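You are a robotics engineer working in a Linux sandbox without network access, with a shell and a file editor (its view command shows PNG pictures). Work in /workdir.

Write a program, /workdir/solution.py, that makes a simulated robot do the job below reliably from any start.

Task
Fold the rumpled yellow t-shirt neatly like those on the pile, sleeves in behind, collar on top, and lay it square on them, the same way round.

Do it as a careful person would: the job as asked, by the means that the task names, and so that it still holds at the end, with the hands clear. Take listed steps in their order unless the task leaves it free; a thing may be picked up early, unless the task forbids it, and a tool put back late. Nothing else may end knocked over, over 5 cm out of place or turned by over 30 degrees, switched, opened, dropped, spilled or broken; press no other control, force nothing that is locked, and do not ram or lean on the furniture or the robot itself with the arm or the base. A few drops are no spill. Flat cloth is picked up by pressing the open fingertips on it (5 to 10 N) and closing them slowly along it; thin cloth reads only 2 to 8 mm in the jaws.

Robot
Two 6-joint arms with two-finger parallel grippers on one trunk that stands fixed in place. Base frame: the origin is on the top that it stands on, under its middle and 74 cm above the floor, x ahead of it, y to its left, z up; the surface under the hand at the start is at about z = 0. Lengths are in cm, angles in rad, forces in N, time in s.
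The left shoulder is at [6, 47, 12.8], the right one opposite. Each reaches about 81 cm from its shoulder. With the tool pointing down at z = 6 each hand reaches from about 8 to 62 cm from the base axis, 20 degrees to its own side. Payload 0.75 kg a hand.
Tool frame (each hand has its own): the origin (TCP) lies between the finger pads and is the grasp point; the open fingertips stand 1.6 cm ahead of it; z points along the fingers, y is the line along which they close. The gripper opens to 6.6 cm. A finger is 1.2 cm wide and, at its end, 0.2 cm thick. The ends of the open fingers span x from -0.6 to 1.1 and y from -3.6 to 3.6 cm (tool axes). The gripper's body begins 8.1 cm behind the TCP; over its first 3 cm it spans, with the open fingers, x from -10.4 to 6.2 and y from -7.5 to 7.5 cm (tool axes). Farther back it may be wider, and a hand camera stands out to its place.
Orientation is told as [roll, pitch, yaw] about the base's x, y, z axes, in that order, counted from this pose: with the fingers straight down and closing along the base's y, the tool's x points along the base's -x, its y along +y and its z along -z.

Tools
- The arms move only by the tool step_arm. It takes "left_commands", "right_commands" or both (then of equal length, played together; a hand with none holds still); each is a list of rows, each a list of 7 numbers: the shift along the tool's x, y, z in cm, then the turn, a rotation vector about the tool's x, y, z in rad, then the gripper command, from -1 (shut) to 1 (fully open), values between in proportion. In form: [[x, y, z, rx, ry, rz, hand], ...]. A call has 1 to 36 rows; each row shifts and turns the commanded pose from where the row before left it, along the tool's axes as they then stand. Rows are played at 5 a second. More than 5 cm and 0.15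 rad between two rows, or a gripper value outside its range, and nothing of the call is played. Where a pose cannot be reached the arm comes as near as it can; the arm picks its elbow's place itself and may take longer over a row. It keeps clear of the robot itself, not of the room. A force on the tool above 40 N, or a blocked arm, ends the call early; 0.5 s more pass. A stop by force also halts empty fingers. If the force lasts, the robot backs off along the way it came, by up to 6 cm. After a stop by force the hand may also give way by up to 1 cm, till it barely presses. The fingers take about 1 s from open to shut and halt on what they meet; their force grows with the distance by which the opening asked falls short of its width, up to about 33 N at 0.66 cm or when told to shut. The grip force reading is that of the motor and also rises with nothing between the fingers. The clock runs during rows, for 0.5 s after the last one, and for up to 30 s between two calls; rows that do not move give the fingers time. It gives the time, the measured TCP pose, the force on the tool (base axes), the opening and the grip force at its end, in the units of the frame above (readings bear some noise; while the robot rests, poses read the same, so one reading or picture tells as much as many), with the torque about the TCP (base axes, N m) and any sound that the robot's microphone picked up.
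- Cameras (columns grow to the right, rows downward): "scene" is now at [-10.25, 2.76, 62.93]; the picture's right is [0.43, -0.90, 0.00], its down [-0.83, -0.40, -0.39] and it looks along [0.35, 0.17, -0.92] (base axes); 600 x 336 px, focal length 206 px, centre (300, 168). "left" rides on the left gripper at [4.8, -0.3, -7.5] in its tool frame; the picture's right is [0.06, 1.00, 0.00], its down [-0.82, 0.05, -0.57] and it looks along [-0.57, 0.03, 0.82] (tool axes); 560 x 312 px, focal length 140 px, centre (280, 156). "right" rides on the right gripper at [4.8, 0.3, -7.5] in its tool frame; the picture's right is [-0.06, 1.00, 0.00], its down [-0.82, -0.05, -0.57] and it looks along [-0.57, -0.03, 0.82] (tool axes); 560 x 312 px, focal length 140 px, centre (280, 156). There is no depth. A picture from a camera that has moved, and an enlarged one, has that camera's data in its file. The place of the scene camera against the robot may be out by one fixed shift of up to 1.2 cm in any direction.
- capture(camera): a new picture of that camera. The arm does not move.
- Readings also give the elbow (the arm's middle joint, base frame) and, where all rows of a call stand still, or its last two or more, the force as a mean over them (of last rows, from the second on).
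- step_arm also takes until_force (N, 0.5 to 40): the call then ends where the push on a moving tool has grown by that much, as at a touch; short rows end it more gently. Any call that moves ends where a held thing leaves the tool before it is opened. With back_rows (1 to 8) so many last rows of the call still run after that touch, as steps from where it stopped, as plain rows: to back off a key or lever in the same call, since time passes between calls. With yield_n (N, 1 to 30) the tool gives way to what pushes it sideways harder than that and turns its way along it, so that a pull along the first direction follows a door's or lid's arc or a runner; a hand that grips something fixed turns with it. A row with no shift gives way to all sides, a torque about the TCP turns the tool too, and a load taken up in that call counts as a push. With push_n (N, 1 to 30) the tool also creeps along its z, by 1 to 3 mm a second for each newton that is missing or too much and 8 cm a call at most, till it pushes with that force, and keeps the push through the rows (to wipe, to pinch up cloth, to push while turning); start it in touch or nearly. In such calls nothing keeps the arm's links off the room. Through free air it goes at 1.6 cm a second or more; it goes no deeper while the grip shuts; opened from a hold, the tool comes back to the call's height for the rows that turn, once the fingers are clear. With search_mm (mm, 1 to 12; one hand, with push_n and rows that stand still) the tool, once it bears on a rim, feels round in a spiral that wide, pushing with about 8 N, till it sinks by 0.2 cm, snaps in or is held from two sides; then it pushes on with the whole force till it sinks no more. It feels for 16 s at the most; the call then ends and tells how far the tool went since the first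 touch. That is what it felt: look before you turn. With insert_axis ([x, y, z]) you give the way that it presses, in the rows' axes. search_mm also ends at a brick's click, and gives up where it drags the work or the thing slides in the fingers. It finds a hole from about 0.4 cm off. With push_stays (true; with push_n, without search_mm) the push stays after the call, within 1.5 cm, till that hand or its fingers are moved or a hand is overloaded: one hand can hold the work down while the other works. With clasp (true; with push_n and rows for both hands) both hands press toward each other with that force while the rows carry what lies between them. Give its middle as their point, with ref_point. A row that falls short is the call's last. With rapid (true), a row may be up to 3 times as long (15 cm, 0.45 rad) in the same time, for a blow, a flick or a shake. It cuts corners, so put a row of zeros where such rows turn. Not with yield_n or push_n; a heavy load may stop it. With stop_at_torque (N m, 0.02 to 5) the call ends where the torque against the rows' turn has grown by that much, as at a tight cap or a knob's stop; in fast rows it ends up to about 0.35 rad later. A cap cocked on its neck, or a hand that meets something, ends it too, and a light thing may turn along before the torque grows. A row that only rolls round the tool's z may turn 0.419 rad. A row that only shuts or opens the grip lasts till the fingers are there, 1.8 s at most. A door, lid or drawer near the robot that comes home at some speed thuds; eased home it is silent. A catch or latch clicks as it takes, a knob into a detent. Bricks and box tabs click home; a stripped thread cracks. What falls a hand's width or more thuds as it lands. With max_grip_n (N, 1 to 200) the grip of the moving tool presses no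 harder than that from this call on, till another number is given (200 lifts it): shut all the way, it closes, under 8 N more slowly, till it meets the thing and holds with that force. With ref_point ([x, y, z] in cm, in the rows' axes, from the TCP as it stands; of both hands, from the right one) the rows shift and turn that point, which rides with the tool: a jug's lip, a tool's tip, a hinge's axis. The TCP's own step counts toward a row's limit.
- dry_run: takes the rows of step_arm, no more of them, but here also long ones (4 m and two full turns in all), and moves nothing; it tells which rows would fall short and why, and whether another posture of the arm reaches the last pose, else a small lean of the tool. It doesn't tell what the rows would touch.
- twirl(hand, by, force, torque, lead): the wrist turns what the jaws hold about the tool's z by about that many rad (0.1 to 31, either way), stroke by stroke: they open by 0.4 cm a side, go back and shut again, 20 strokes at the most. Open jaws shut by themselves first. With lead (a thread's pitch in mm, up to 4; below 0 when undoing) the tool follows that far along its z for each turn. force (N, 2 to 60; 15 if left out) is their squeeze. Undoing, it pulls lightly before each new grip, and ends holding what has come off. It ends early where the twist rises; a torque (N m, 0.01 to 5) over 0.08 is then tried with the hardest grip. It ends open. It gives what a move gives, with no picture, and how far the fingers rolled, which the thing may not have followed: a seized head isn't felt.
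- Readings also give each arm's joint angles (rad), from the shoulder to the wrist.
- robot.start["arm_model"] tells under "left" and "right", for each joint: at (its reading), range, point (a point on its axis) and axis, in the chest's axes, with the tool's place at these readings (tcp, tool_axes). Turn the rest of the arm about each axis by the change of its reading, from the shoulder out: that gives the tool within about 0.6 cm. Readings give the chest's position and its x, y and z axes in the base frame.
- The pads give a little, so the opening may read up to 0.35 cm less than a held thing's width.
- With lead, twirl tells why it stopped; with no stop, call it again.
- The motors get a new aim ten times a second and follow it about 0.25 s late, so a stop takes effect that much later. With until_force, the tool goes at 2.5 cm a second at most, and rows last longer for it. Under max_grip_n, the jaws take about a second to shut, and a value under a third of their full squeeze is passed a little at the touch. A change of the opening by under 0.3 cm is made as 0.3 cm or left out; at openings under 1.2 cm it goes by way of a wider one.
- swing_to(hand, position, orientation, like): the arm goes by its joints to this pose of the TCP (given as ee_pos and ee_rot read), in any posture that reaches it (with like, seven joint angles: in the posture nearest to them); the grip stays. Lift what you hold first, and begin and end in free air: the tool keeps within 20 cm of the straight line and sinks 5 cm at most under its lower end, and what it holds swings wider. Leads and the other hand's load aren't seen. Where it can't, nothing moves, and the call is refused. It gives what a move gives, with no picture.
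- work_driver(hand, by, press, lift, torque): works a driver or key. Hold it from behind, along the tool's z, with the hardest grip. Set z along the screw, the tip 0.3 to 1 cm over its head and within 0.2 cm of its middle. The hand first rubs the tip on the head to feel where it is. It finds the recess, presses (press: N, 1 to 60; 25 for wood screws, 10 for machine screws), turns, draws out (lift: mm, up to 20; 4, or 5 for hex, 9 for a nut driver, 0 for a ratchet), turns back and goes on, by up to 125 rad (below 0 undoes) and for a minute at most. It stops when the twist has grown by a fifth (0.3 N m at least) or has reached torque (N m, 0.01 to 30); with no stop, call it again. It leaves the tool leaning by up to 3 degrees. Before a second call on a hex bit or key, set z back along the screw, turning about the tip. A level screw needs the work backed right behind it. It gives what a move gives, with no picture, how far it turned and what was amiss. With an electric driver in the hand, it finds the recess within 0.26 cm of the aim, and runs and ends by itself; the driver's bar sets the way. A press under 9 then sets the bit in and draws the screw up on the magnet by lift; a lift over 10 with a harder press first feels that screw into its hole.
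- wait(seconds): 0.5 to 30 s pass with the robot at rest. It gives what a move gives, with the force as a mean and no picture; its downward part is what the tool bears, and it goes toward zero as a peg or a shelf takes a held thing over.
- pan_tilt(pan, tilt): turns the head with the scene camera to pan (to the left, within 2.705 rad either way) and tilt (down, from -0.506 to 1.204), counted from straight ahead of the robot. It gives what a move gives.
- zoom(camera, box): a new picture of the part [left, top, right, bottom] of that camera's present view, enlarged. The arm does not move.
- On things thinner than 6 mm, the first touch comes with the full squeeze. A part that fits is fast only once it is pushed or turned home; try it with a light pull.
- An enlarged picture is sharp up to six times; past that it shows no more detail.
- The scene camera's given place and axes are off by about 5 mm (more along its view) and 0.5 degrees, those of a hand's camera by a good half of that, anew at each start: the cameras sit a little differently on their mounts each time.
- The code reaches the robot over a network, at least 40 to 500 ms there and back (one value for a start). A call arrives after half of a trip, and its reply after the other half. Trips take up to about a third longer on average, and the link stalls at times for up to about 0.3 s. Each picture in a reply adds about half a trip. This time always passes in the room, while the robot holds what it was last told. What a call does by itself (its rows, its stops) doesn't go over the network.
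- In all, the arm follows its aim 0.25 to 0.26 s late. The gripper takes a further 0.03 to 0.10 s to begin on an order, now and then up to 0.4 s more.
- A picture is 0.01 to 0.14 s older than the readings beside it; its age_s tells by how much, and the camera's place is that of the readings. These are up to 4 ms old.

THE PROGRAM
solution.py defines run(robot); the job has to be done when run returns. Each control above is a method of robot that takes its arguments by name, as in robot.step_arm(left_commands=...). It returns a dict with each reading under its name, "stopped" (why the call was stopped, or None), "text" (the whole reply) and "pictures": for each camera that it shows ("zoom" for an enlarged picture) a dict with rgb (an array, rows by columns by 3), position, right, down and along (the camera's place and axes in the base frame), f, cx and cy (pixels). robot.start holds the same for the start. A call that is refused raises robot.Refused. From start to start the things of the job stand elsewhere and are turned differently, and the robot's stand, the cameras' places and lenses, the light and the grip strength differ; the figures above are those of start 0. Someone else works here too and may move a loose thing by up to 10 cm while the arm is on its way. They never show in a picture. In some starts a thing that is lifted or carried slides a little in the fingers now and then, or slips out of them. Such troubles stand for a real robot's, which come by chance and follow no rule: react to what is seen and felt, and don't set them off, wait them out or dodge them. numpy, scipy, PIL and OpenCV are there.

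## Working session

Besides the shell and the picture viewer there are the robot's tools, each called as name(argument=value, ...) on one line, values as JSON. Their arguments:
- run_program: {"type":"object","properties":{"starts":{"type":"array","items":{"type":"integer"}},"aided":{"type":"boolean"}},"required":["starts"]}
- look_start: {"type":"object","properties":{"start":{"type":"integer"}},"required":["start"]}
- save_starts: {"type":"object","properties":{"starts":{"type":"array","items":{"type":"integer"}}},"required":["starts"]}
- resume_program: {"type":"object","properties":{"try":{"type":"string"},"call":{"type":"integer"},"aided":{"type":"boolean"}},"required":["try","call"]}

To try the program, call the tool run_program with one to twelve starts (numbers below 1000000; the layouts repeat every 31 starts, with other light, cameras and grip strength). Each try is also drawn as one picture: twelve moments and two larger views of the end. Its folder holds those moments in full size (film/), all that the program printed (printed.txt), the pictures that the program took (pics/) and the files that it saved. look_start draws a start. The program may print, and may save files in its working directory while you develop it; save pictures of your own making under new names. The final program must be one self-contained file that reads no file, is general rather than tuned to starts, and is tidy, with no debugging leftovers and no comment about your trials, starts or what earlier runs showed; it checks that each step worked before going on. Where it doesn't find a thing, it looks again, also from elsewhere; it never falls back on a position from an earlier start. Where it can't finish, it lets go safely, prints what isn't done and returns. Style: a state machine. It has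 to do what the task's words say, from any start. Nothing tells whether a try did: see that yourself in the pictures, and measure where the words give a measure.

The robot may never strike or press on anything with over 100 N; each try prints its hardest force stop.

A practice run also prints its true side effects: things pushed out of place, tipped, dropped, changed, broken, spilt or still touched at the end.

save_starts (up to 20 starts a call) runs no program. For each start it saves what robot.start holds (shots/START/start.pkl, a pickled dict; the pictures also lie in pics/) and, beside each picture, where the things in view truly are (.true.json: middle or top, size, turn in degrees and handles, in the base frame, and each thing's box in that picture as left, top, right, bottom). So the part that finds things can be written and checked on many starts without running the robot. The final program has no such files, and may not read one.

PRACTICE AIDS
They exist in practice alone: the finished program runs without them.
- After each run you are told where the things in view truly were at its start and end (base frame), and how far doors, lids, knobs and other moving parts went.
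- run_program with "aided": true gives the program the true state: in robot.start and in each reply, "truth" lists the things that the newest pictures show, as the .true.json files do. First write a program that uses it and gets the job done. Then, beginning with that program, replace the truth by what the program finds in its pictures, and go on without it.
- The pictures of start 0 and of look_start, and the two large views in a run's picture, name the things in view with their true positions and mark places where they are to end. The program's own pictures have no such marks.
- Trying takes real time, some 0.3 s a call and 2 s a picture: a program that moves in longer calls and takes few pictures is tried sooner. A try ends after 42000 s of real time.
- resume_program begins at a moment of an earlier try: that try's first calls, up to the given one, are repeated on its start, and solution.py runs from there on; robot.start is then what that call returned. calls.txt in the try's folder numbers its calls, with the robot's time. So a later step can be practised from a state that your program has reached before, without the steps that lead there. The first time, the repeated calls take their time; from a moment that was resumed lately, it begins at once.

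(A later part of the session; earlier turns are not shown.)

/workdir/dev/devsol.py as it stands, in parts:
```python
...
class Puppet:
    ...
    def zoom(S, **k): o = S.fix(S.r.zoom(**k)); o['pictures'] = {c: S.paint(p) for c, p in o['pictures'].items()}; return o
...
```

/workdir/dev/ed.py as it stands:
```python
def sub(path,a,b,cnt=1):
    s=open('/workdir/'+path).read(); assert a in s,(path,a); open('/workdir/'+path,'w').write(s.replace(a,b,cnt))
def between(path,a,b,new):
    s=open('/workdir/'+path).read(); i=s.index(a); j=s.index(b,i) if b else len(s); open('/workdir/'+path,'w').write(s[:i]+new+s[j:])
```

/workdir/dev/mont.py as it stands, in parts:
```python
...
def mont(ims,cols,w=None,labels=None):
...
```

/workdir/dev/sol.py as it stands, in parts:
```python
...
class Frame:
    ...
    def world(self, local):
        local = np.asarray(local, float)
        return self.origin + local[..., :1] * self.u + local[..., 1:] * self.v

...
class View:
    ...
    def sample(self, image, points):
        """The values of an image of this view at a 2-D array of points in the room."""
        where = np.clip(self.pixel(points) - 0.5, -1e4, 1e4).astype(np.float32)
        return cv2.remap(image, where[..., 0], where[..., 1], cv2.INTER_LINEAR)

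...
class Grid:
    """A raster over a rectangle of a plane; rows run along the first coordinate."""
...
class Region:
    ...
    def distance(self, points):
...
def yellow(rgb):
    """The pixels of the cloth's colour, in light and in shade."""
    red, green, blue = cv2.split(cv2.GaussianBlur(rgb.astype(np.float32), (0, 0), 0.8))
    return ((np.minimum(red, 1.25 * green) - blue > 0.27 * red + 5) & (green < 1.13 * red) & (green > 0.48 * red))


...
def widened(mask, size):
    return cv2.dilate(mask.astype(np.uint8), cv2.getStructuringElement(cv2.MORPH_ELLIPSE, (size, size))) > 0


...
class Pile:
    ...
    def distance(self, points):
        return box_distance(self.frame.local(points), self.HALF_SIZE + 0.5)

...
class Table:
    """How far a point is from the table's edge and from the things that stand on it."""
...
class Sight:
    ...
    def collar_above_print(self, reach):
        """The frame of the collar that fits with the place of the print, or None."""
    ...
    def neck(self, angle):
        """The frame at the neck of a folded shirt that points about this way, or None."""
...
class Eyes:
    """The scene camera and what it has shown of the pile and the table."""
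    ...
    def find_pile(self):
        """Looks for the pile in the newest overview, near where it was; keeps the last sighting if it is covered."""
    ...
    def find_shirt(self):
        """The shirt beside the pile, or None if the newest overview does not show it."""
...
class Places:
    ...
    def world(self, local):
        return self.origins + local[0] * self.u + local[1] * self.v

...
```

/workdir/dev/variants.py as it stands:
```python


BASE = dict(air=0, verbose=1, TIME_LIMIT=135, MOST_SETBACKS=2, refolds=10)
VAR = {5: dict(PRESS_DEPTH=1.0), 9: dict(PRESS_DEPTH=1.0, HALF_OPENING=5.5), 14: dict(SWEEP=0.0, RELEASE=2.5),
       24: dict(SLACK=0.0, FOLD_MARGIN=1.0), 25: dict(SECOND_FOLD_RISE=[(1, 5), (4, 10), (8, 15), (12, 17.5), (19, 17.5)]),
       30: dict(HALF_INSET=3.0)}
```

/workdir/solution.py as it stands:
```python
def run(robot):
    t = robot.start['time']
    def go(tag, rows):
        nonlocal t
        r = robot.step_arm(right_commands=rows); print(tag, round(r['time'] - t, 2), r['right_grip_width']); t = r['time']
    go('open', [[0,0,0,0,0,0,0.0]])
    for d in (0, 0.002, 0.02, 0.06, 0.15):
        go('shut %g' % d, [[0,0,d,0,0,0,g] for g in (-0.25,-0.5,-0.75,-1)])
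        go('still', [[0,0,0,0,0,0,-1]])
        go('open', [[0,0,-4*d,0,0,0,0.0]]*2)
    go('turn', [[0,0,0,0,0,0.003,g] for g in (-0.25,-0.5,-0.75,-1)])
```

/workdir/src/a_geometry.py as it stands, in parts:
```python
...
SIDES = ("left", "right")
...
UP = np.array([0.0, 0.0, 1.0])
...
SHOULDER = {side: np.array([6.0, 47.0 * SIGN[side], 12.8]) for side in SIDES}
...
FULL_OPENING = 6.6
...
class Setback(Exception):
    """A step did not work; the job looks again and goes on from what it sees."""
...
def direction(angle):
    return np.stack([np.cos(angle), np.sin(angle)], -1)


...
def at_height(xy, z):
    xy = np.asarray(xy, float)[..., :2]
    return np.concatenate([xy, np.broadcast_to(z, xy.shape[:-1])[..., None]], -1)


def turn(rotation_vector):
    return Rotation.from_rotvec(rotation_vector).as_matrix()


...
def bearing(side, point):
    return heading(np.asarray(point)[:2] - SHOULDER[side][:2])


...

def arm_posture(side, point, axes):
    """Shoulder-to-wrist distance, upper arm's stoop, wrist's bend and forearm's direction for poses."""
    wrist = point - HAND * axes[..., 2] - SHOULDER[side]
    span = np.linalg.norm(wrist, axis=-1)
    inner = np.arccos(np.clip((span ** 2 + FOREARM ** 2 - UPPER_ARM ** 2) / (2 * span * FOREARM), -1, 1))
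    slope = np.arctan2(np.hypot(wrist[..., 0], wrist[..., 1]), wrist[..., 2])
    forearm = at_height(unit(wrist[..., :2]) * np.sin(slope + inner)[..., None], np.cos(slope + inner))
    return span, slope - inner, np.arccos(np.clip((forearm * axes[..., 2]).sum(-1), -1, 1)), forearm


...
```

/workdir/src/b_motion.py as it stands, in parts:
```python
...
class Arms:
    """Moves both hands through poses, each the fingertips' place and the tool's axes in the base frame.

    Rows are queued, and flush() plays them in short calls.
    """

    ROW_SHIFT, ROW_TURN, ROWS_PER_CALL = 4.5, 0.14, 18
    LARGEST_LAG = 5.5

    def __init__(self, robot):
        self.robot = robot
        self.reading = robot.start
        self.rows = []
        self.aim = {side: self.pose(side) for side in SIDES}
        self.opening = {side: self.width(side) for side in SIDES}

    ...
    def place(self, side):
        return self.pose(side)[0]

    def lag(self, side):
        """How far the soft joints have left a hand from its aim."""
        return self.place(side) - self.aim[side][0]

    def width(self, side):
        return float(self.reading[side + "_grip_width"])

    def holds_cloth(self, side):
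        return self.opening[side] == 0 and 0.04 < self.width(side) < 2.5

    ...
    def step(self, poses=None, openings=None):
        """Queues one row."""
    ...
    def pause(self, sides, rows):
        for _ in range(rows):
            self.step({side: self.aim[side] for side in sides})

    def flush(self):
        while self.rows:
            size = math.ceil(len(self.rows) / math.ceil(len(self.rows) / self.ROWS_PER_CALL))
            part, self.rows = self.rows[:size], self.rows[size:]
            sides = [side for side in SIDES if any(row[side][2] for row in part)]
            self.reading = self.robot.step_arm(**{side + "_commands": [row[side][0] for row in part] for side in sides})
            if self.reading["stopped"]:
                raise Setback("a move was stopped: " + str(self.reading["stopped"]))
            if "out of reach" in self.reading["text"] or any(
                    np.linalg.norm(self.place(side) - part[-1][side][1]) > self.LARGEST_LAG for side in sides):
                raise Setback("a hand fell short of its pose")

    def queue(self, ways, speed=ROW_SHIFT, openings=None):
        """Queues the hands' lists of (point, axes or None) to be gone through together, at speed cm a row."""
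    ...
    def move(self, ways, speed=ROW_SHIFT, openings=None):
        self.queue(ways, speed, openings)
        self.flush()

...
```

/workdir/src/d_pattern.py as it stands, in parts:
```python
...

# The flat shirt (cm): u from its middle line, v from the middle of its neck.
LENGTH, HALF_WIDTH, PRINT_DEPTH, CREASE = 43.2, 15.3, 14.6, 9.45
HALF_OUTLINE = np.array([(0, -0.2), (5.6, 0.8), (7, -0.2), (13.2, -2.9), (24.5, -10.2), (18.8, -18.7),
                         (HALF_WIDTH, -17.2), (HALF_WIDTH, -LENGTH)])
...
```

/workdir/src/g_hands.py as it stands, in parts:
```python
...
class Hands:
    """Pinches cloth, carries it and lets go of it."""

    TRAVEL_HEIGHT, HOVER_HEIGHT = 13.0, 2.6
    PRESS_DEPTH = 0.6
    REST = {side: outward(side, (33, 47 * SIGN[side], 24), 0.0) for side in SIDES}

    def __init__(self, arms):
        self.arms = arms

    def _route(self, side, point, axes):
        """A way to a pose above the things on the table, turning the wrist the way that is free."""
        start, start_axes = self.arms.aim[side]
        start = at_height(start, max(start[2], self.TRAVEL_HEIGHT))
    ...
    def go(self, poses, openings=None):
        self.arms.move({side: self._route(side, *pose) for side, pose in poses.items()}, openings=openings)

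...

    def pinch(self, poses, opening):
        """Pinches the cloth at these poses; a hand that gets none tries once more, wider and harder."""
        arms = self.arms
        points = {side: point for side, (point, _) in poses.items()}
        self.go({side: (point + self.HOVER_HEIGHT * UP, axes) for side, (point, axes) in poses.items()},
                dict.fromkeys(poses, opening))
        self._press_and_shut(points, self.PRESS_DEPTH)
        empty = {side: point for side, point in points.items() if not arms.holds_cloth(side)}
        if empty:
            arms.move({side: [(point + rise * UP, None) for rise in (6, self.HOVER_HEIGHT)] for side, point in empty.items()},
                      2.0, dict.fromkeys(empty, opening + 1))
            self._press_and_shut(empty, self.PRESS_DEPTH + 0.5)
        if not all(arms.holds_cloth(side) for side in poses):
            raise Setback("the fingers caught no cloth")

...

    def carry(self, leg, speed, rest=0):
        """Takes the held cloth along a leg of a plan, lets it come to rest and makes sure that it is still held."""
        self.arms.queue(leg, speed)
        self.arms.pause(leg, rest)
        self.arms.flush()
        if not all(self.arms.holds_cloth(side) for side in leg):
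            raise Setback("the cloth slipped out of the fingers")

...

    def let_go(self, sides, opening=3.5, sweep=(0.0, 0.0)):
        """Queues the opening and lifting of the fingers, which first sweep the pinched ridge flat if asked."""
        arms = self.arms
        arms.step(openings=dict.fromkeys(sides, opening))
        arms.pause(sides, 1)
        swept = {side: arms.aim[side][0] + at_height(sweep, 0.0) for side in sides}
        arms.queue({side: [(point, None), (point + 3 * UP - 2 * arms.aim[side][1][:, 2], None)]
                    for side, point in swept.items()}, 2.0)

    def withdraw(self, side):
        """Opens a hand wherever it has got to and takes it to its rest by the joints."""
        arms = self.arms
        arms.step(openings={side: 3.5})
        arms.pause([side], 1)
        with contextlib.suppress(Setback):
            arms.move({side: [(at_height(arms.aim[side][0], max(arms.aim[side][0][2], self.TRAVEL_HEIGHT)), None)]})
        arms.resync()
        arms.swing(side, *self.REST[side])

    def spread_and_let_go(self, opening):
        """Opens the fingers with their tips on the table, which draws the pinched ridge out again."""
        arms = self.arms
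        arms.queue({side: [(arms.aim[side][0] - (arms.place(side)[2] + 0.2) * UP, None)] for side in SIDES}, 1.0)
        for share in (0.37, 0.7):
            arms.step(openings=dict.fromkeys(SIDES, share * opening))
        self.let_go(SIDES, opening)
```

```bash
cd /workdir; cat dev/puppet.py dev/fake.py dev/ed.py dev/t_floor.py dev/build.py
```

```text
class Puppet:
    """Paints a make-believe shirt into the pictures and lifts low poses clear of the real one."""
    def __init__(S, r, air, V):
        S.r = r; S.air = air; S.V = V; S.Refused = r.Refused; S.shape = None; S.mark = None; S.cmd = {}; S.shut = {}; S.start = S.fix(dict(r.start)); S.heap = None
        for s in SIDES: S.sync(s, S.start)
    def up(S, p): return p + UP * 9 * np.clip(1 - p[2] / 25, 0, 1) * S.air
    def down(S, p): return p - UP * 9 * np.clip(1 - (p[2] - 9) / 16, 0, 1) * S.air
    def axes(S, o, s): return Rotation.from_euler('xyz', o[s + '_ee_rot']).as_matrix() @ TOOL_DOWN
    def sync(S, s, o): S.cmd[s] = np.array(o[s + '_ee_pos'], float), S.axes(o, s)
    def fix(S, o):
        for s in SIDES:
            if s + '_ee_pos' in o: o[s + '_ee_pos'] = S.down(np.array(o[s + '_ee_pos'], float)).tolist()
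            if S.shut.get(s) and s + '_grip_width' in o: o[s + '_grip_width'] = .3
        return o
    def pan_tilt(S, **k): return S.fix(S.r.pan_tilt(**k))
    def wait(S, **k):
        o = S.fix(S.r.wait(**k))
        for s in SIDES: S.sync(s, o)
        return o
    def swing_to(S, **k):
        o = S.fix(S.r.swing_to(**k)); S.cmd[k['hand']] = np.array(k['position']), Rotation.from_euler('xyz', k['orientation']).as_matrix() @ TOOL_DOWN; return o
    def step_arm(S, **k):
        for s in SIDES:
            rows = []
            for r in k.get(s + '_commands', []):
                p, R = S.cmd[s]; q = p + R @ r[:3]; d = R.T @ (S.up(q) - S.up(p)); rows.append([*d.tolist(), *r[3:]]); S.cmd[s] = q, R @ turn(r[3:6]); S.shut[s] = r[6] == -1
            if rows: k[s + '_commands'] = rows
        return S.fix(S.r.step_arm(**k))
    def paint(S, p):
        p = dict(p); v = View(p); im = v.rgb.copy()
        if S.shape is not None:
            m = widened(yellow(im) & ~v.covered_by(S.pile.corners(1.2)), 9) & ~v.covered_by(S.pile.corners(1.2)); ring = widened(m, 15) & ~m & ~v.covered_by(S.pile.corners(1.2))
            if m.any(): im[widened(m, 9) & ~v.covered_by(S.pile.corners(1.2))] = np.median(im[ring], 0)
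            for poly in S.shape: cv2.fillPoly(im, [np.round(16 * (v.pixel(at_height(poly, .5)) - .5)).astype(np.int32)], (220, 170, 50), cv2.LINE_AA, 4)
            off = S.table.top.distance(v.on_plane(np.stack(np.indices(im.shape[:2])[::-1], -1) + .5, .5 * UP, UP)) > 0.2; im[off] = v.rgb[off]
            if S.mark is not None: cv2.fillPoly(im, [v.pixel(at_height(S.mark + 4.4 * direction(np.linspace(0, 6.28, 30)), .5)).astype(np.int32)], (200, 60, 120))
        p['rgb'] = im; return p
    def capture(S, **k): o = S.fix(S.r.capture(**k)); o['pictures'] = {c: S.paint(p) for c, p in o['pictures'].items()}; return o
    def zoom(S, **k): o = S.fix(S.r.zoom(**k)); o['pictures'] = {c: S.paint(p) for c, p in o['pictures'].items()}; return o
    def planned(S, job, best): S.pile = job.eyes.pile; S.table = job.eyes.table
    def trail(S, side, F): S.first = side; S.mark = None; S.shape = [F.world([(-1, 0), (1, 0), (7, -25), (5, -41), (0, -45), (-7, -30)])]
    def after(S, st, job):
        G = job.laid_in; O = resampled(OUTLINE, .4)
        if st is State.SHAKE_OUT:
            e = {s: job.plan.legs[-1][s][-1][0][:2] for s in SIDES}; a, b = e[S.first], e[OTHER[S.first]]; back = unit(job.plan.legs[-1][S.first][0][0][:2] - a)
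            g = 1 if np.cross(at_height(b - a, 0), at_height(back, 0))[2] > 0 else -1; c, h = np.array([-23. * g, -12]), np.array([13.5 * g, -41.5])
            F = Frame((0, 0), heading(b - a) - heading(Frame((0, 0), 0).world(h - c))); F = Frame((a + b) / 2 - F.world((c + h) / 2), F.angle); W = F.world(O); d = (W - a) @ back
            S.shape = [W - np.minimum(d, 0)[:, None] * back, W - (np.maximum(d, 0) + 2 * np.minimum(d, 0))[:, None] * back]; S.mark = F.world((0, -12)) if g > 0 else None; S.flip = g < 0
        elif st in (State.LAY_BY_SHOULDERS, State.LAY_BY_HEM):
            if st is State.LAY_BY_SHOULDERS and (S.flip or S.V.get('hem')): O[:, 1] = np.minimum(O[:, 1], -4)
            S.shape = [G.world(O)]; S.mark = G.world((0, -14.6))
        elif st in (State.FOLD_FIRST_SIDE, State.FOLD_SECOND_SIDE):
            for w in job.folded: O[:, 0] = w * np.minimum(w * O[:, 0], 9.45)
            S.shape = [G.world(O)]; S.mark = G.world((0, -14.6))
        elif st is State.LAY_ON_PILE: S.shape = []; S.mark = None
# kinematic stand-in robot for smoke tests: replays given pictures
import sys,pickle,numpy as np,cv2,json,glob; sys.path.insert(0,'/workdir/dev')
from sol import *
def scene(s):
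    f=glob.glob(f'/workdir/runs/006_start{s}/D.pkl')
    if f: return pickle.load(open(f[0],'rb'))['scene']
    f=f'/workdir/scenes/{s}.png'; d=json.load(open(f[:-4]+'.json')); d['rgb']=cv2.imread(f)[...,::-1].copy(); return d
class Fake:
    class Refused(Exception): pass
    def __init__(S,s):
        S.start=pickle.load(open(f'/workdir/shots/{s}/start.pkl','rb')); S.P=scene(s); S.R={k:v for k,v in S.start.items() if k not in('pictures','text')}; S.t=0
    def out(S,**k): return {**S.R,'time':S.t,'stopped':None,'text':'time',**k}
    def pan_tilt(S,pan,tilt): return S.out()
    def wait(S,seconds): return S.out()
    def swing_to(S,hand,position,orientation,like=None): S.R[hand+'_ee_pos']=position; S.R[hand+'_ee_rot']=orientation; return S.out()
    def capture(S,camera): return S.out(pictures={camera:dict(S.P)})
    def zoom(S,camera,box):
        p=dict(S.P); k=min(600/(box[2]-box[0]),336/(box[3]-box[1])); c=np.array([box[0]+box[2],box[1]+box[3]])/2; t=np.array([300,168])-k*c
        p['rgb']=cv2.warpAffine(p['rgb'],np.array([[k,0,t[0]],[0,k,t[1]]]),(600,336)); p['f']*=k; p['cx']=p['cx']*k+t[0]; p['cy']=p['cy']*k+t[1]
        return S.out(pictures={'zoom':p})
    def step_arm(S,**k):
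        for s in SIDES:
            rows=k.get(s+'_commands')
            if not rows: continue
            assert len(rows)<=36
            p=np.array(S.R[s+'_ee_pos'],float); R=Rotation.from_euler('xyz',S.R[s+'_ee_rot']).as_matrix()@TOOL_DOWN
            for r in rows:
                assert np.linalg.norm(r[:3])<=5 and np.linalg.norm(r[3:6])<=.15 and -1<=r[6]<=1,r
                p=p+R@r[:3]; R=R@turn(r[3:6]); sp=arm_posture(s,p+R@FINGERTIP,R)[0]; assert sp<59.8,(s,p,sp)
            S.R[s+'_ee_pos']=p.tolist(); S.R[s+'_ee_rot']=Rotation.from_matrix(R@TOOL_DOWN).as_euler('xyz').tolist(); S.R[s+'_grip_width']=max(.3,(rows[-1][6]+1)*3.3); n=len(rows)
        S.t+=n*.2+.7; return S.out()
if __name__=='__main__':
    import devsol as D,os,time
    for s in sys.argv[1].split(','):
        os.makedirs(f'/workdir/runs/fake_start{s}',exist_ok=True); os.chdir(f'/workdir/runs/fake_start{s}'); os.system('rm -f d*.png')
        V={**D.BASE,'verbose':0,**eval(sys.argv[2] if len(sys.argv)>2 else '{}')}; p=D.Puppet(Fake(int(s)),False,V); j=D.Dev(p,V,p); print('=====',s); j.run()
def sub(path,a,b,cnt=1):
    s=open('/workdir/'+path).read(); assert a in s,(path,a); open('/workdir/'+path,'w').write(s.replace(a,b,cnt))
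def between(path,a,b,new):
    s=open('/workdir/'+path).read(); i=s.index(a); j=s.index(b,i) if b else len(s); open('/workdir/'+path,'w').write(s[:i]+new+s[j:])
import sys,time; sys.path.insert(0,'/workdir/dev')
from fake import *
def top(view,ppc=3.4):
    xs=np.arange(70,-25,-1/ppc); ys=np.arange(62,-62,-1/ppc); P=np.stack(np.meshgrid(xs,ys,indexing='ij'),-1)
    return view.sample(view.rgb,at_height(P,0.))[...,::-1].copy(),P,(lambda p:np.round(np.stack([(62-np.asarray(p)[...,1])*ppc,(70-np.asarray(p)[...,0])*ppc],-1)).astype(np.int32))
def setup(s):
    e=Eyes(Fake(s)); e.capture(); e.find_pile(); e.table=Table(e.overview); return e,Survey(e)
if __name__=='__main__':
    ims=[]
    for s in map(int,sys.argv[1].split(',')):
        t0=time.time(); e,sv=setup(s); im,P,px=top(e.overview); c=sampled(sv.floor.firm,P); im=(im*.8).astype(np.uint8); im[c>6]=(im[c>6]*.6+(0,0,50)).astype(np.uint8)
        cv2.polylines(im,[px(e.pile.corners()[:4,:2])],True,(0,0,255),1); cv2.line(im,tuple(px(e.pile.frame.origin)),tuple(px(e.pile.frame.world((0,11)))),(0,0,255),2)
        first='left' if e.pile.frame.origin[1]<0 else 'right'
        w=min((1,-1),key=lambda w:sv.diagonal(first,w)[0]); c3,D=sv.diagonal(first,w); L=DIAGONAL.local(resampled(OUTLINE,.5)); L=np.stack([w*L[:,0],np.minimum(L[:,1],0)],-1); cv2.polylines(im,[px(D.world(L))],True,(255,0,255),1)
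        h=min(SIDES,key=lambda h:pair_cost({k:D.world(DIAGONAL.local(v)*(w,1)) for k,v in across(SHOULDER_SPOT,h).items()})+sv.sheet(SHOULDER_SPOT,h)[0])
        c2,G=sv.sheet(SHOULDER_SPOT,h); cv2.polylines(im,[px(G.world(OUTLINE))],True,(255,255,0),1)
        k=min(sv.strips,key=lambda k:sv.strips[k][0]+pair_cost({a:G.world(b) for a,b in fold_spots(*k).items()})); cst,F=sv.strips[k]; O=resampled(OUTLINE,.5); O[:,0]=k[0]*np.minimum(k[0]*O[:,0],9.45); cv2.polylines(im,[px(F.world(O))],True,(0,255,0),1)
        c4,T=sv.trail(first); cv2.line(im,tuple(px(T.origin)),tuple(px(T.world((0,-48)))),(255,255,255),1)
        for q in SHOULDER.values(): cv2.circle(im,tuple(px(q)),4,(255,255,255),-1)
        cv2.putText(im,f'{s} strip {k[0]}{k[1][0]} {cst:.0f} sheet +{c2-cst:.0f} diag{w} +{c3-c2:.0f} trail +{c4-c3:.0f} {time.time()-t0:.1f}s',(5,15),0,.45,(255,255,255),1); ims.append(im)
    while len(ims)%3: ims.append(ims[0]*0)
    cv2.imwrite('/workdir/view/a.png',np.vstack([np.hstack(ims[i:i+3]) for i in range(0,len(ims),3)]))
import glob,sys
s=''.join(open(f).read() for f in sorted(glob.glob('/workdir/src/*.py')))
open('/workdir/dev/sol.py','w').write(s)
d=s+''.join(open('/workdir/dev/'+f).read() for f in('layer.py','puppet.py','variants.py'))
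open('/workdir/dev/devsol.py','w').write(d)
if 'dev' in sys.argv: open('/workdir/solution.py','w').write(d)
if 'final' in sys.argv: open('/workdir/solution.py','w').write(s)
```

```bash
cd /workdir; cp -r src old/src013; python - <<'E'
import sys; sys.path.insert(0,'dev')
from ed import *
# ---- motion
sub('src/b_motion.py','ROW_SHIFT, ROW_TURN, ROWS_PER_CALL = 4.5, 0.14, 18\n    LARGEST_LAG = 5.5','ROW_SHIFT, ROW_TURN = 4.5, 0.14\n    ROWS_PER_CALL, ROWS_WITH_CLOTH = 16, 9\n    LARGEST_LAG, FRICTION = 5.5, 3.0')
sub('src/b_motion.py','''    def holds_cloth(self, side):''','''    def push(self, side):
        """How hard a hand that has just come down presses on what is under it."""
        return self.reading[side + "_ft_force"][2] - self.FRICTION

    def holds_cloth(self, side):''')
sub('src/b_motion.py','''    def flush(self):
        while self.rows:
            size = math.ceil(len(self.rows) / math.ceil(len(self.rows) / self.ROWS_PER_CALL))
''','''    def work_fingers(self, openings, rows, shift=np.zeros(3)):
        """Queues an even change of the openings; a slight roll keeps the rows from waiting for the fingers."""
        starts = {side: (*self.aim[side], self.opening[side]) for side in openings}
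        for row in range(1, rows + 1):
            roll, share = turn((0, 0, 0.004 * (row % 2))), row / rows
            self.step({side: (point + share * shift, axes @ roll) for side, (point, axes, _) in starts.items()},
                      {side: (1 - share) * opening + share * openings[side] for side, (_, _, opening) in starts.items()})

    def flush(self):
        while self.rows:
            most = self.ROWS_WITH_CLOTH if any(0.04 < self.width(side) < 2.5 for side in SIDES) else self.ROWS_PER_CALL
            size = math.ceil(len(self.rows) / math.ceil(len(self.rows) / most))
''')
# ---- hands
sub('src/g_hands.py','    PRESS_DEPTH = 0.6\n','    PINCH_FORCE, SPREAD_FORCE, DRIFT = 8.0, 4.0, 0.4\n')
between('src/g_hands.py','    def pinch(self','    def carry(self','''    def pinch(self, poses, opening, layers=1):
        """Pinches the cloth at these poses; a hand that gets too few layers tries again, wider and harder."""
        arms = self.arms
        self.go({side: (point + self.HOVER_HEIGHT * UP, axes) for side, (point, axes) in poses.items()},
                dict.fromkeys(poses, opening))
        for attempt in range(3):
            if attempt:
                self.spread_and_let_go(poses, opening)
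                opening = min(opening + 0.8, FULL_OPENING)
                arms.move({side: [(arms.aim[side][0] + 1.5 * UP, None)] for side in poses})
                arms.move({side: [(point + self.HOVER_HEIGHT * UP, axes)] for side, (point, axes) in poses.items()},
                          2.0, dict.fromkeys(poses, opening))
            self._touch({side: point for side, (point, _) in poses.items()})
            self._press(poses, self.PINCH_FORCE + 2 * attempt + 0.4 * layers)
            arms.work_fingers(dict.fromkeys(poses, 0.0), 3 + round(opening / 2))
            arms.flush()
            poses = {side: pose for side, pose in poses.items()
                     if not arms.holds_cloth(side) or arms.width(side) < LAYER * (layers - 0.6)}
            if not poses:
                return
        raise Setback("the fingers did not catch the cloth")

    def _touch(self, points):
        """Lowers the hovering fingertips onto the cloth, allowing for their lag and their drift from the shoulder."""
        arms = self.arms
        points = {side: point - at_height(self.DRIFT * direction(bearing(side, point)), 0.0) for side, point in points.items()}
        if max(np.linalg.norm(arms.lag(side)[:2]) for side in points) > 1.0:
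            arms.move({side: [(at_height(point - arms.lag(side), arms.aim[side][0][2] - 0.7), None)]
                       for side, point in points.items()})
        arms.move({side: [(point - arms.lag(side) + rise * UP, None) for rise in (0.9, -0.1 - 5 * give(side, point))]
                   for side, point in points.items()}, 1.5)

    def _press(self, sides, force):
        """Feels its way down till the fingertips bear on something, and queues the rest of the push."""
        arms = self.arms
        for attempt in range(4):
            arms.queue({side: [(arms.aim[side][0] - UP * np.clip(
                (force - arms.push(side)) * give(side, arms.aim[side][0]), -0.3, 1.0), None)] for side in sides})
            if attempt == 3 or all(arms.push(side) > 0.35 * force for side in sides):
                return arms.pause(sides, 1)
            arms.flush()

''')
between('src/g_hands.py','    def let_go(self','    def withdraw(self','''    def let_go(self, sides, opening=3.5, sweep=(0.0, 0.0)):
        """Queues the opening and lifting of the fingers, which first sweep the pinched ridge flat if asked."""
        self.arms.work_fingers(dict.fromkeys(sides, opening), 2)
        self.arms.pause(sides, 2)
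        self._lift_off(sides, sweep)

    def _lift_off(self, sides, sweep=(0.0, 0.0)):
        arms = self.arms
        swept = {side: arms.aim[side][0] + at_height(sweep, 0.0) for side in sides}
        arms.queue({side: [(point, None), (point + 3 * UP - 2 * arms.aim[side][1][:, 2], None)]
                    for side, point in swept.items()}, 2.0)
        arms.flush()

''')
between('src/g_hands.py','    def spread_and_let_go',None,'''    def set_down(self, height):
        """Queues the lowering of both hands till their fingertips bear lightly on something at this height."""
        arms = self.arms
        arms.queue({side: [(arms.aim[side][0] - (arms.place(side)[2] - height + self.SPREAD_FORCE * give(
            side, arms.aim[side][0])) * UP, None)] for side in SIDES}, 1.0)

    def spread_and_let_go(self, sides, opening, shift=(0.0, 0.0)):
        """Opens fingers whose tips bear on the cloth, which draws the pinched ridge out again, and lifts them."""
        self.arms.work_fingers(dict.fromkeys(sides, opening), 3 + round(opening / 2), at_height(shift, 0.0))
        self.arms.pause(sides, 1)
        self._lift_off(sides)
''')
sub('src/g_hands.py','''        arms.step(openings={side: 3.5})
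        arms.pause([side], 1)
''','''        arms.work_fingers({side: 3.5}, 2)
        arms.pause([side], 2)
''')
sub('src/g_hands.py','Queues the opening and lifting of the fingers, which first sweep the pinched ridge flat if asked.','Opens and lifts the fingers, which first sweep the pinched ridge flat if asked.')
sub('src/a_geometry.py','''def arm_posture(''','''def give(side, point):
    """By how many cm a hand's aim has to sink for each newton that it is to press at this point."""
    return (np.linalg.norm((point - SHOULDER[side])[:2]) / 28) ** 1.8 / 28


def arm_posture(''')
sub('src/d_pattern.py','LENGTH, HALF_WIDTH, PRINT_DEPTH, CREASE = 43.2, 15.3, 14.6, 9.45\n','LENGTH, HALF_WIDTH, PRINT_DEPTH, CREASE = 43.2, 15.3, 14.4, 9.45\nLAYER = 0.155\n')
sub('src/d_pattern.py','# The flat shirt (cm): u from its middle line, v from the middle of its neck.','# The flat shirt (cm): u from its middle line, v from the middle of its neck. A pinched layer parts the jaws by LAYER.')
E
python - <<'E'
import sys,glob,json,re; sys.path.insert(0,'/workdir/dev')
import os
print(open('/workdir/dev/t_collar.py').read())
for r in ('007','010','013'): print(r,len(glob.glob(f'/workdir/runs/{r}_start*/pics/*zoom.png')))
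E
```

```text
import sys,pickle,time; sys.path.insert(0,'/workdir/dev')
from draw import *
from mont import mont
HALF_TOP=np.array([(0,-.3),(1,-.23),(2,-.11),(3,.1),(4,.39),(4.5,.64),(5,.98),(5.5,.93),(6,.54),(6.5,.06),(7,-.19),(8,-.66),(9,-1.12),(10,-1.53)])
TOP=np.vstack([HALF_TOP[:0:-1]*(-1,1),HALF_TOP])
def likely_collars(sil,count=3):
    o=sil.outline; n=len(o); cands=[]
    a,b=np.roll(o,21,0),np.roll(o,-21,0)
    across=unit(b-a); up=np.stack([-across[:,1],across[:,0]],-1)
    up*=np.sign(np.median(sil.distance(o+up)))
    across=np.stack([up[:,1],-up[:,0]],-1)
    origins=(a+b)/2-0.95*up
    pts=origins[:,None]+TOP[:,:1]*across[:,None]+TOP[:,1:]*up[:,None]
    e=np.sqrt((sil.distance(pts)**2).mean(1))
    dips=[k for k in np.argsort(e) if e[k]<=np.roll(e,10-k)[:21].min()][:count]
    out=[]
    for k in dips:
        def res(x):
            F=Frame(x[:2],x[2]/8); p=TOP*(1+x[3]/10,1); p[:,1]-=np.maximum(p[:,0]-6,0)*x[4]/4+np.maximum(-p[:,0]-6,0)*x[5]/4
            return np.concatenate([sil.distance(F.world(p)),0.8*x[3:4],0.7*x[4:]])
        r=least_squares(res,[*origins[k],8*heading(up[k]),0,0,0],diff_step=None,max_nfev=15)
        out.append((float(np.sqrt((r.fun**2).sum()/len(TOP))),Frame(r.x[:2],r.x[2]/8),r.x[3:]))
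    return sorted(out,key=lambda t:t[0])
if __name__=='__main__':
    ims=[];lab=[]
    for st in('010','007'):
        for name,s,t,pile in pickle.load(open(f'dev/set{st}.pkl','rb')):
            t0=time.time(); C=likely_collars(s.silhouette); dt=time.time()-t0
            d=[np.linalg.norm(F.origin-np.array(t[1][:2])) for _,F,_ in C] if t else [99]*3
            print(name,' '.join(f"{'*' if dd<2 else ' '}{e:.2f}" for (e,F,x),dd in zip(C,d)),np.round(C[0][2],1),f'{dt:.2f}')

007 159
010 173
013 98
```

```bash
cd /workdir; python dev/build.py; cat > dev/looks.py <<'E'
import sys,glob,json,re,os; sys.path.insert(0,'/workdir/dev')
from sol import *
from mont import mont
def pic(f): d=json.load(open(f[:-4]+'.json')); d['rgb']=cv2.imread(f)[...,::-1].copy(); return d
class Replay:
    def capture(S,camera): return {'pictures':{'scene':S.scene}}
    def zoom(S,camera,box): return {'pictures':{'zoom':S.z}}
def looks(d):
    """(call, eyes) for each scene+zoom pair of a run"""
    m=re.search(r'cal (\[.*?\])',open(d+'/log.txt').read()); R=Replay(); e=Eyes(R)
    if m: e.correction=np.array(eval(m[1]))
    for f in sorted(glob.glob(d+'/pics/*_scene.png')):
        n=int(os.path.basename(f)[:3]); z=f'{d}/pics/{n+1:03d}_zoom.png'
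        if not os.path.exists(z): continue
        R.scene,R.z=pic(f),pic(z); e.capture()
        if e.pile is None: e.find_pile(); e.table=Table(e.overview)
        yield n+1,e
E
cat > /tmp/w.py <<'E'
import sys; sys.path.insert(0,'/workdir/dev')
from looks import *
import pickle
out=[]
for d in sorted(glob.glob('/workdir/runs/013_*')+glob.glob('/workdir/runs/010_*')+glob.glob('/workdir/runs/007_*')):
    try:
        for n,e in looks(d):
            s=e.find_shirt()
            if s is None or s.silhouette.area<700: continue
            out.append((d.split('/')[-1].replace('_start','.')+f':{n}',s))
    except Exception as x: print(d,repr(x))
pickle.dump(out,open('/tmp/sights.pkl','wb')); print(len(out), sum(s.collar_above_print(8) is not None for _,s in out))
E
python /tmp/w.py; cat dev/mont.py
```

```text
/workdir/runs/010_start4 SyntaxError('invalid syntax. Perhaps you forgot a comma?', ('<string>', 1, 4, '[[ -2.7   5.1]', 1, 14))
/workdir/runs/010_start5 SyntaxError('invalid syntax. Perhaps you forgot a comma?', ('<string>', 1, 3, '[[-7.8  1.5]', 1, 12))
127 22
import sys,cv2,numpy as np
def mont(ims,cols,w=None,labels=None):
    if w: ims=[cv2.resize(i,(w,int(round(i.shape[0]*w/i.shape[1]))),interpolation=cv2.INTER_AREA if i.shape[1]>w else cv2.INTER_CUBIC) for i in ims]
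    H=max(i.shape[0] for i in ims);W=max(i.shape[1] for i in ims)
    rows=(len(ims)+cols-1)//cols
    out=np.zeros((rows*H,cols*W,3),np.uint8)
    for k,i in enumerate(ims):
        r,c=divmod(k,cols)
        out[r*H:r*H+i.shape[0],c*W:c*W+i.shape[1]]=i
        if labels:
            cv2.putText(out,str(labels[k]),(c*W+3,r*H+14),0,0.45,(0,0,0),3)
            cv2.putText(out,str(labels[k]),(c*W+3,r*H+14),0,0.45,(255,255,255),1)
    return out
if __name__=='__main__':
    out,cols,w=sys.argv[1],int(sys.argv[2]),int(sys.argv[3])
    fs=sys.argv[4:]
    cv2.imwrite(out,mont([cv2.imread(f) for f in fs],cols,w,[f[-28:] for f in fs]))
```

```bash
cd /workdir; cat > /tmp/w2.py <<'E'
import sys; sys.path.insert(0,'/workdir/dev')
from looks import *
import pickle
ims=[];lab=[]
for name,s in pickle.load(open('/tmp/sights.pkl','rb')):
    c=s.collar_above_print(8)
    if c is None: continue
    g=Grid((-17,-46),(17,3),5); P=at_height(c.world(g.points()),.5); col=s.view.sample(s.view.rgb,P)
    ok=~widened(~yellow(col),7)&(s.silhouette.distance(P)<-1.0)
    L=np.log(col[...,:2].astype(np.float32).sum(-1)+10); w=ok.astype(np.float32)
    B=cv2.GaussianBlur(L*w,(0,0),2.2)/(cv2.GaussianBlur(w,(0,0),2.2)+1e-6); G=np.hypot(*np.gradient(B))*5*ok
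    l=g.points(); box=(np.abs(l[...,0])<12)&(l[...,1]<-7)&(l[...,1]>-39)&ok
    im=col[...,::-1].copy(); im[(G>.08)&box]=(0,0,255); im[(G>.15)&box]=(255,0,0)
    ims.append(np.hstack([np.rot90(col[...,::-1]),np.rot90(im)])); lab.append('%s %.0f %.0f'%(name,((G>.08)&box).sum()/25,((G>.15)&box).sum()/25))
cv2.imwrite('/workdir/view/a.png',mont(ims,5,None,lab))
E
python /tmp/w2.py
```

```text
(no output)
```

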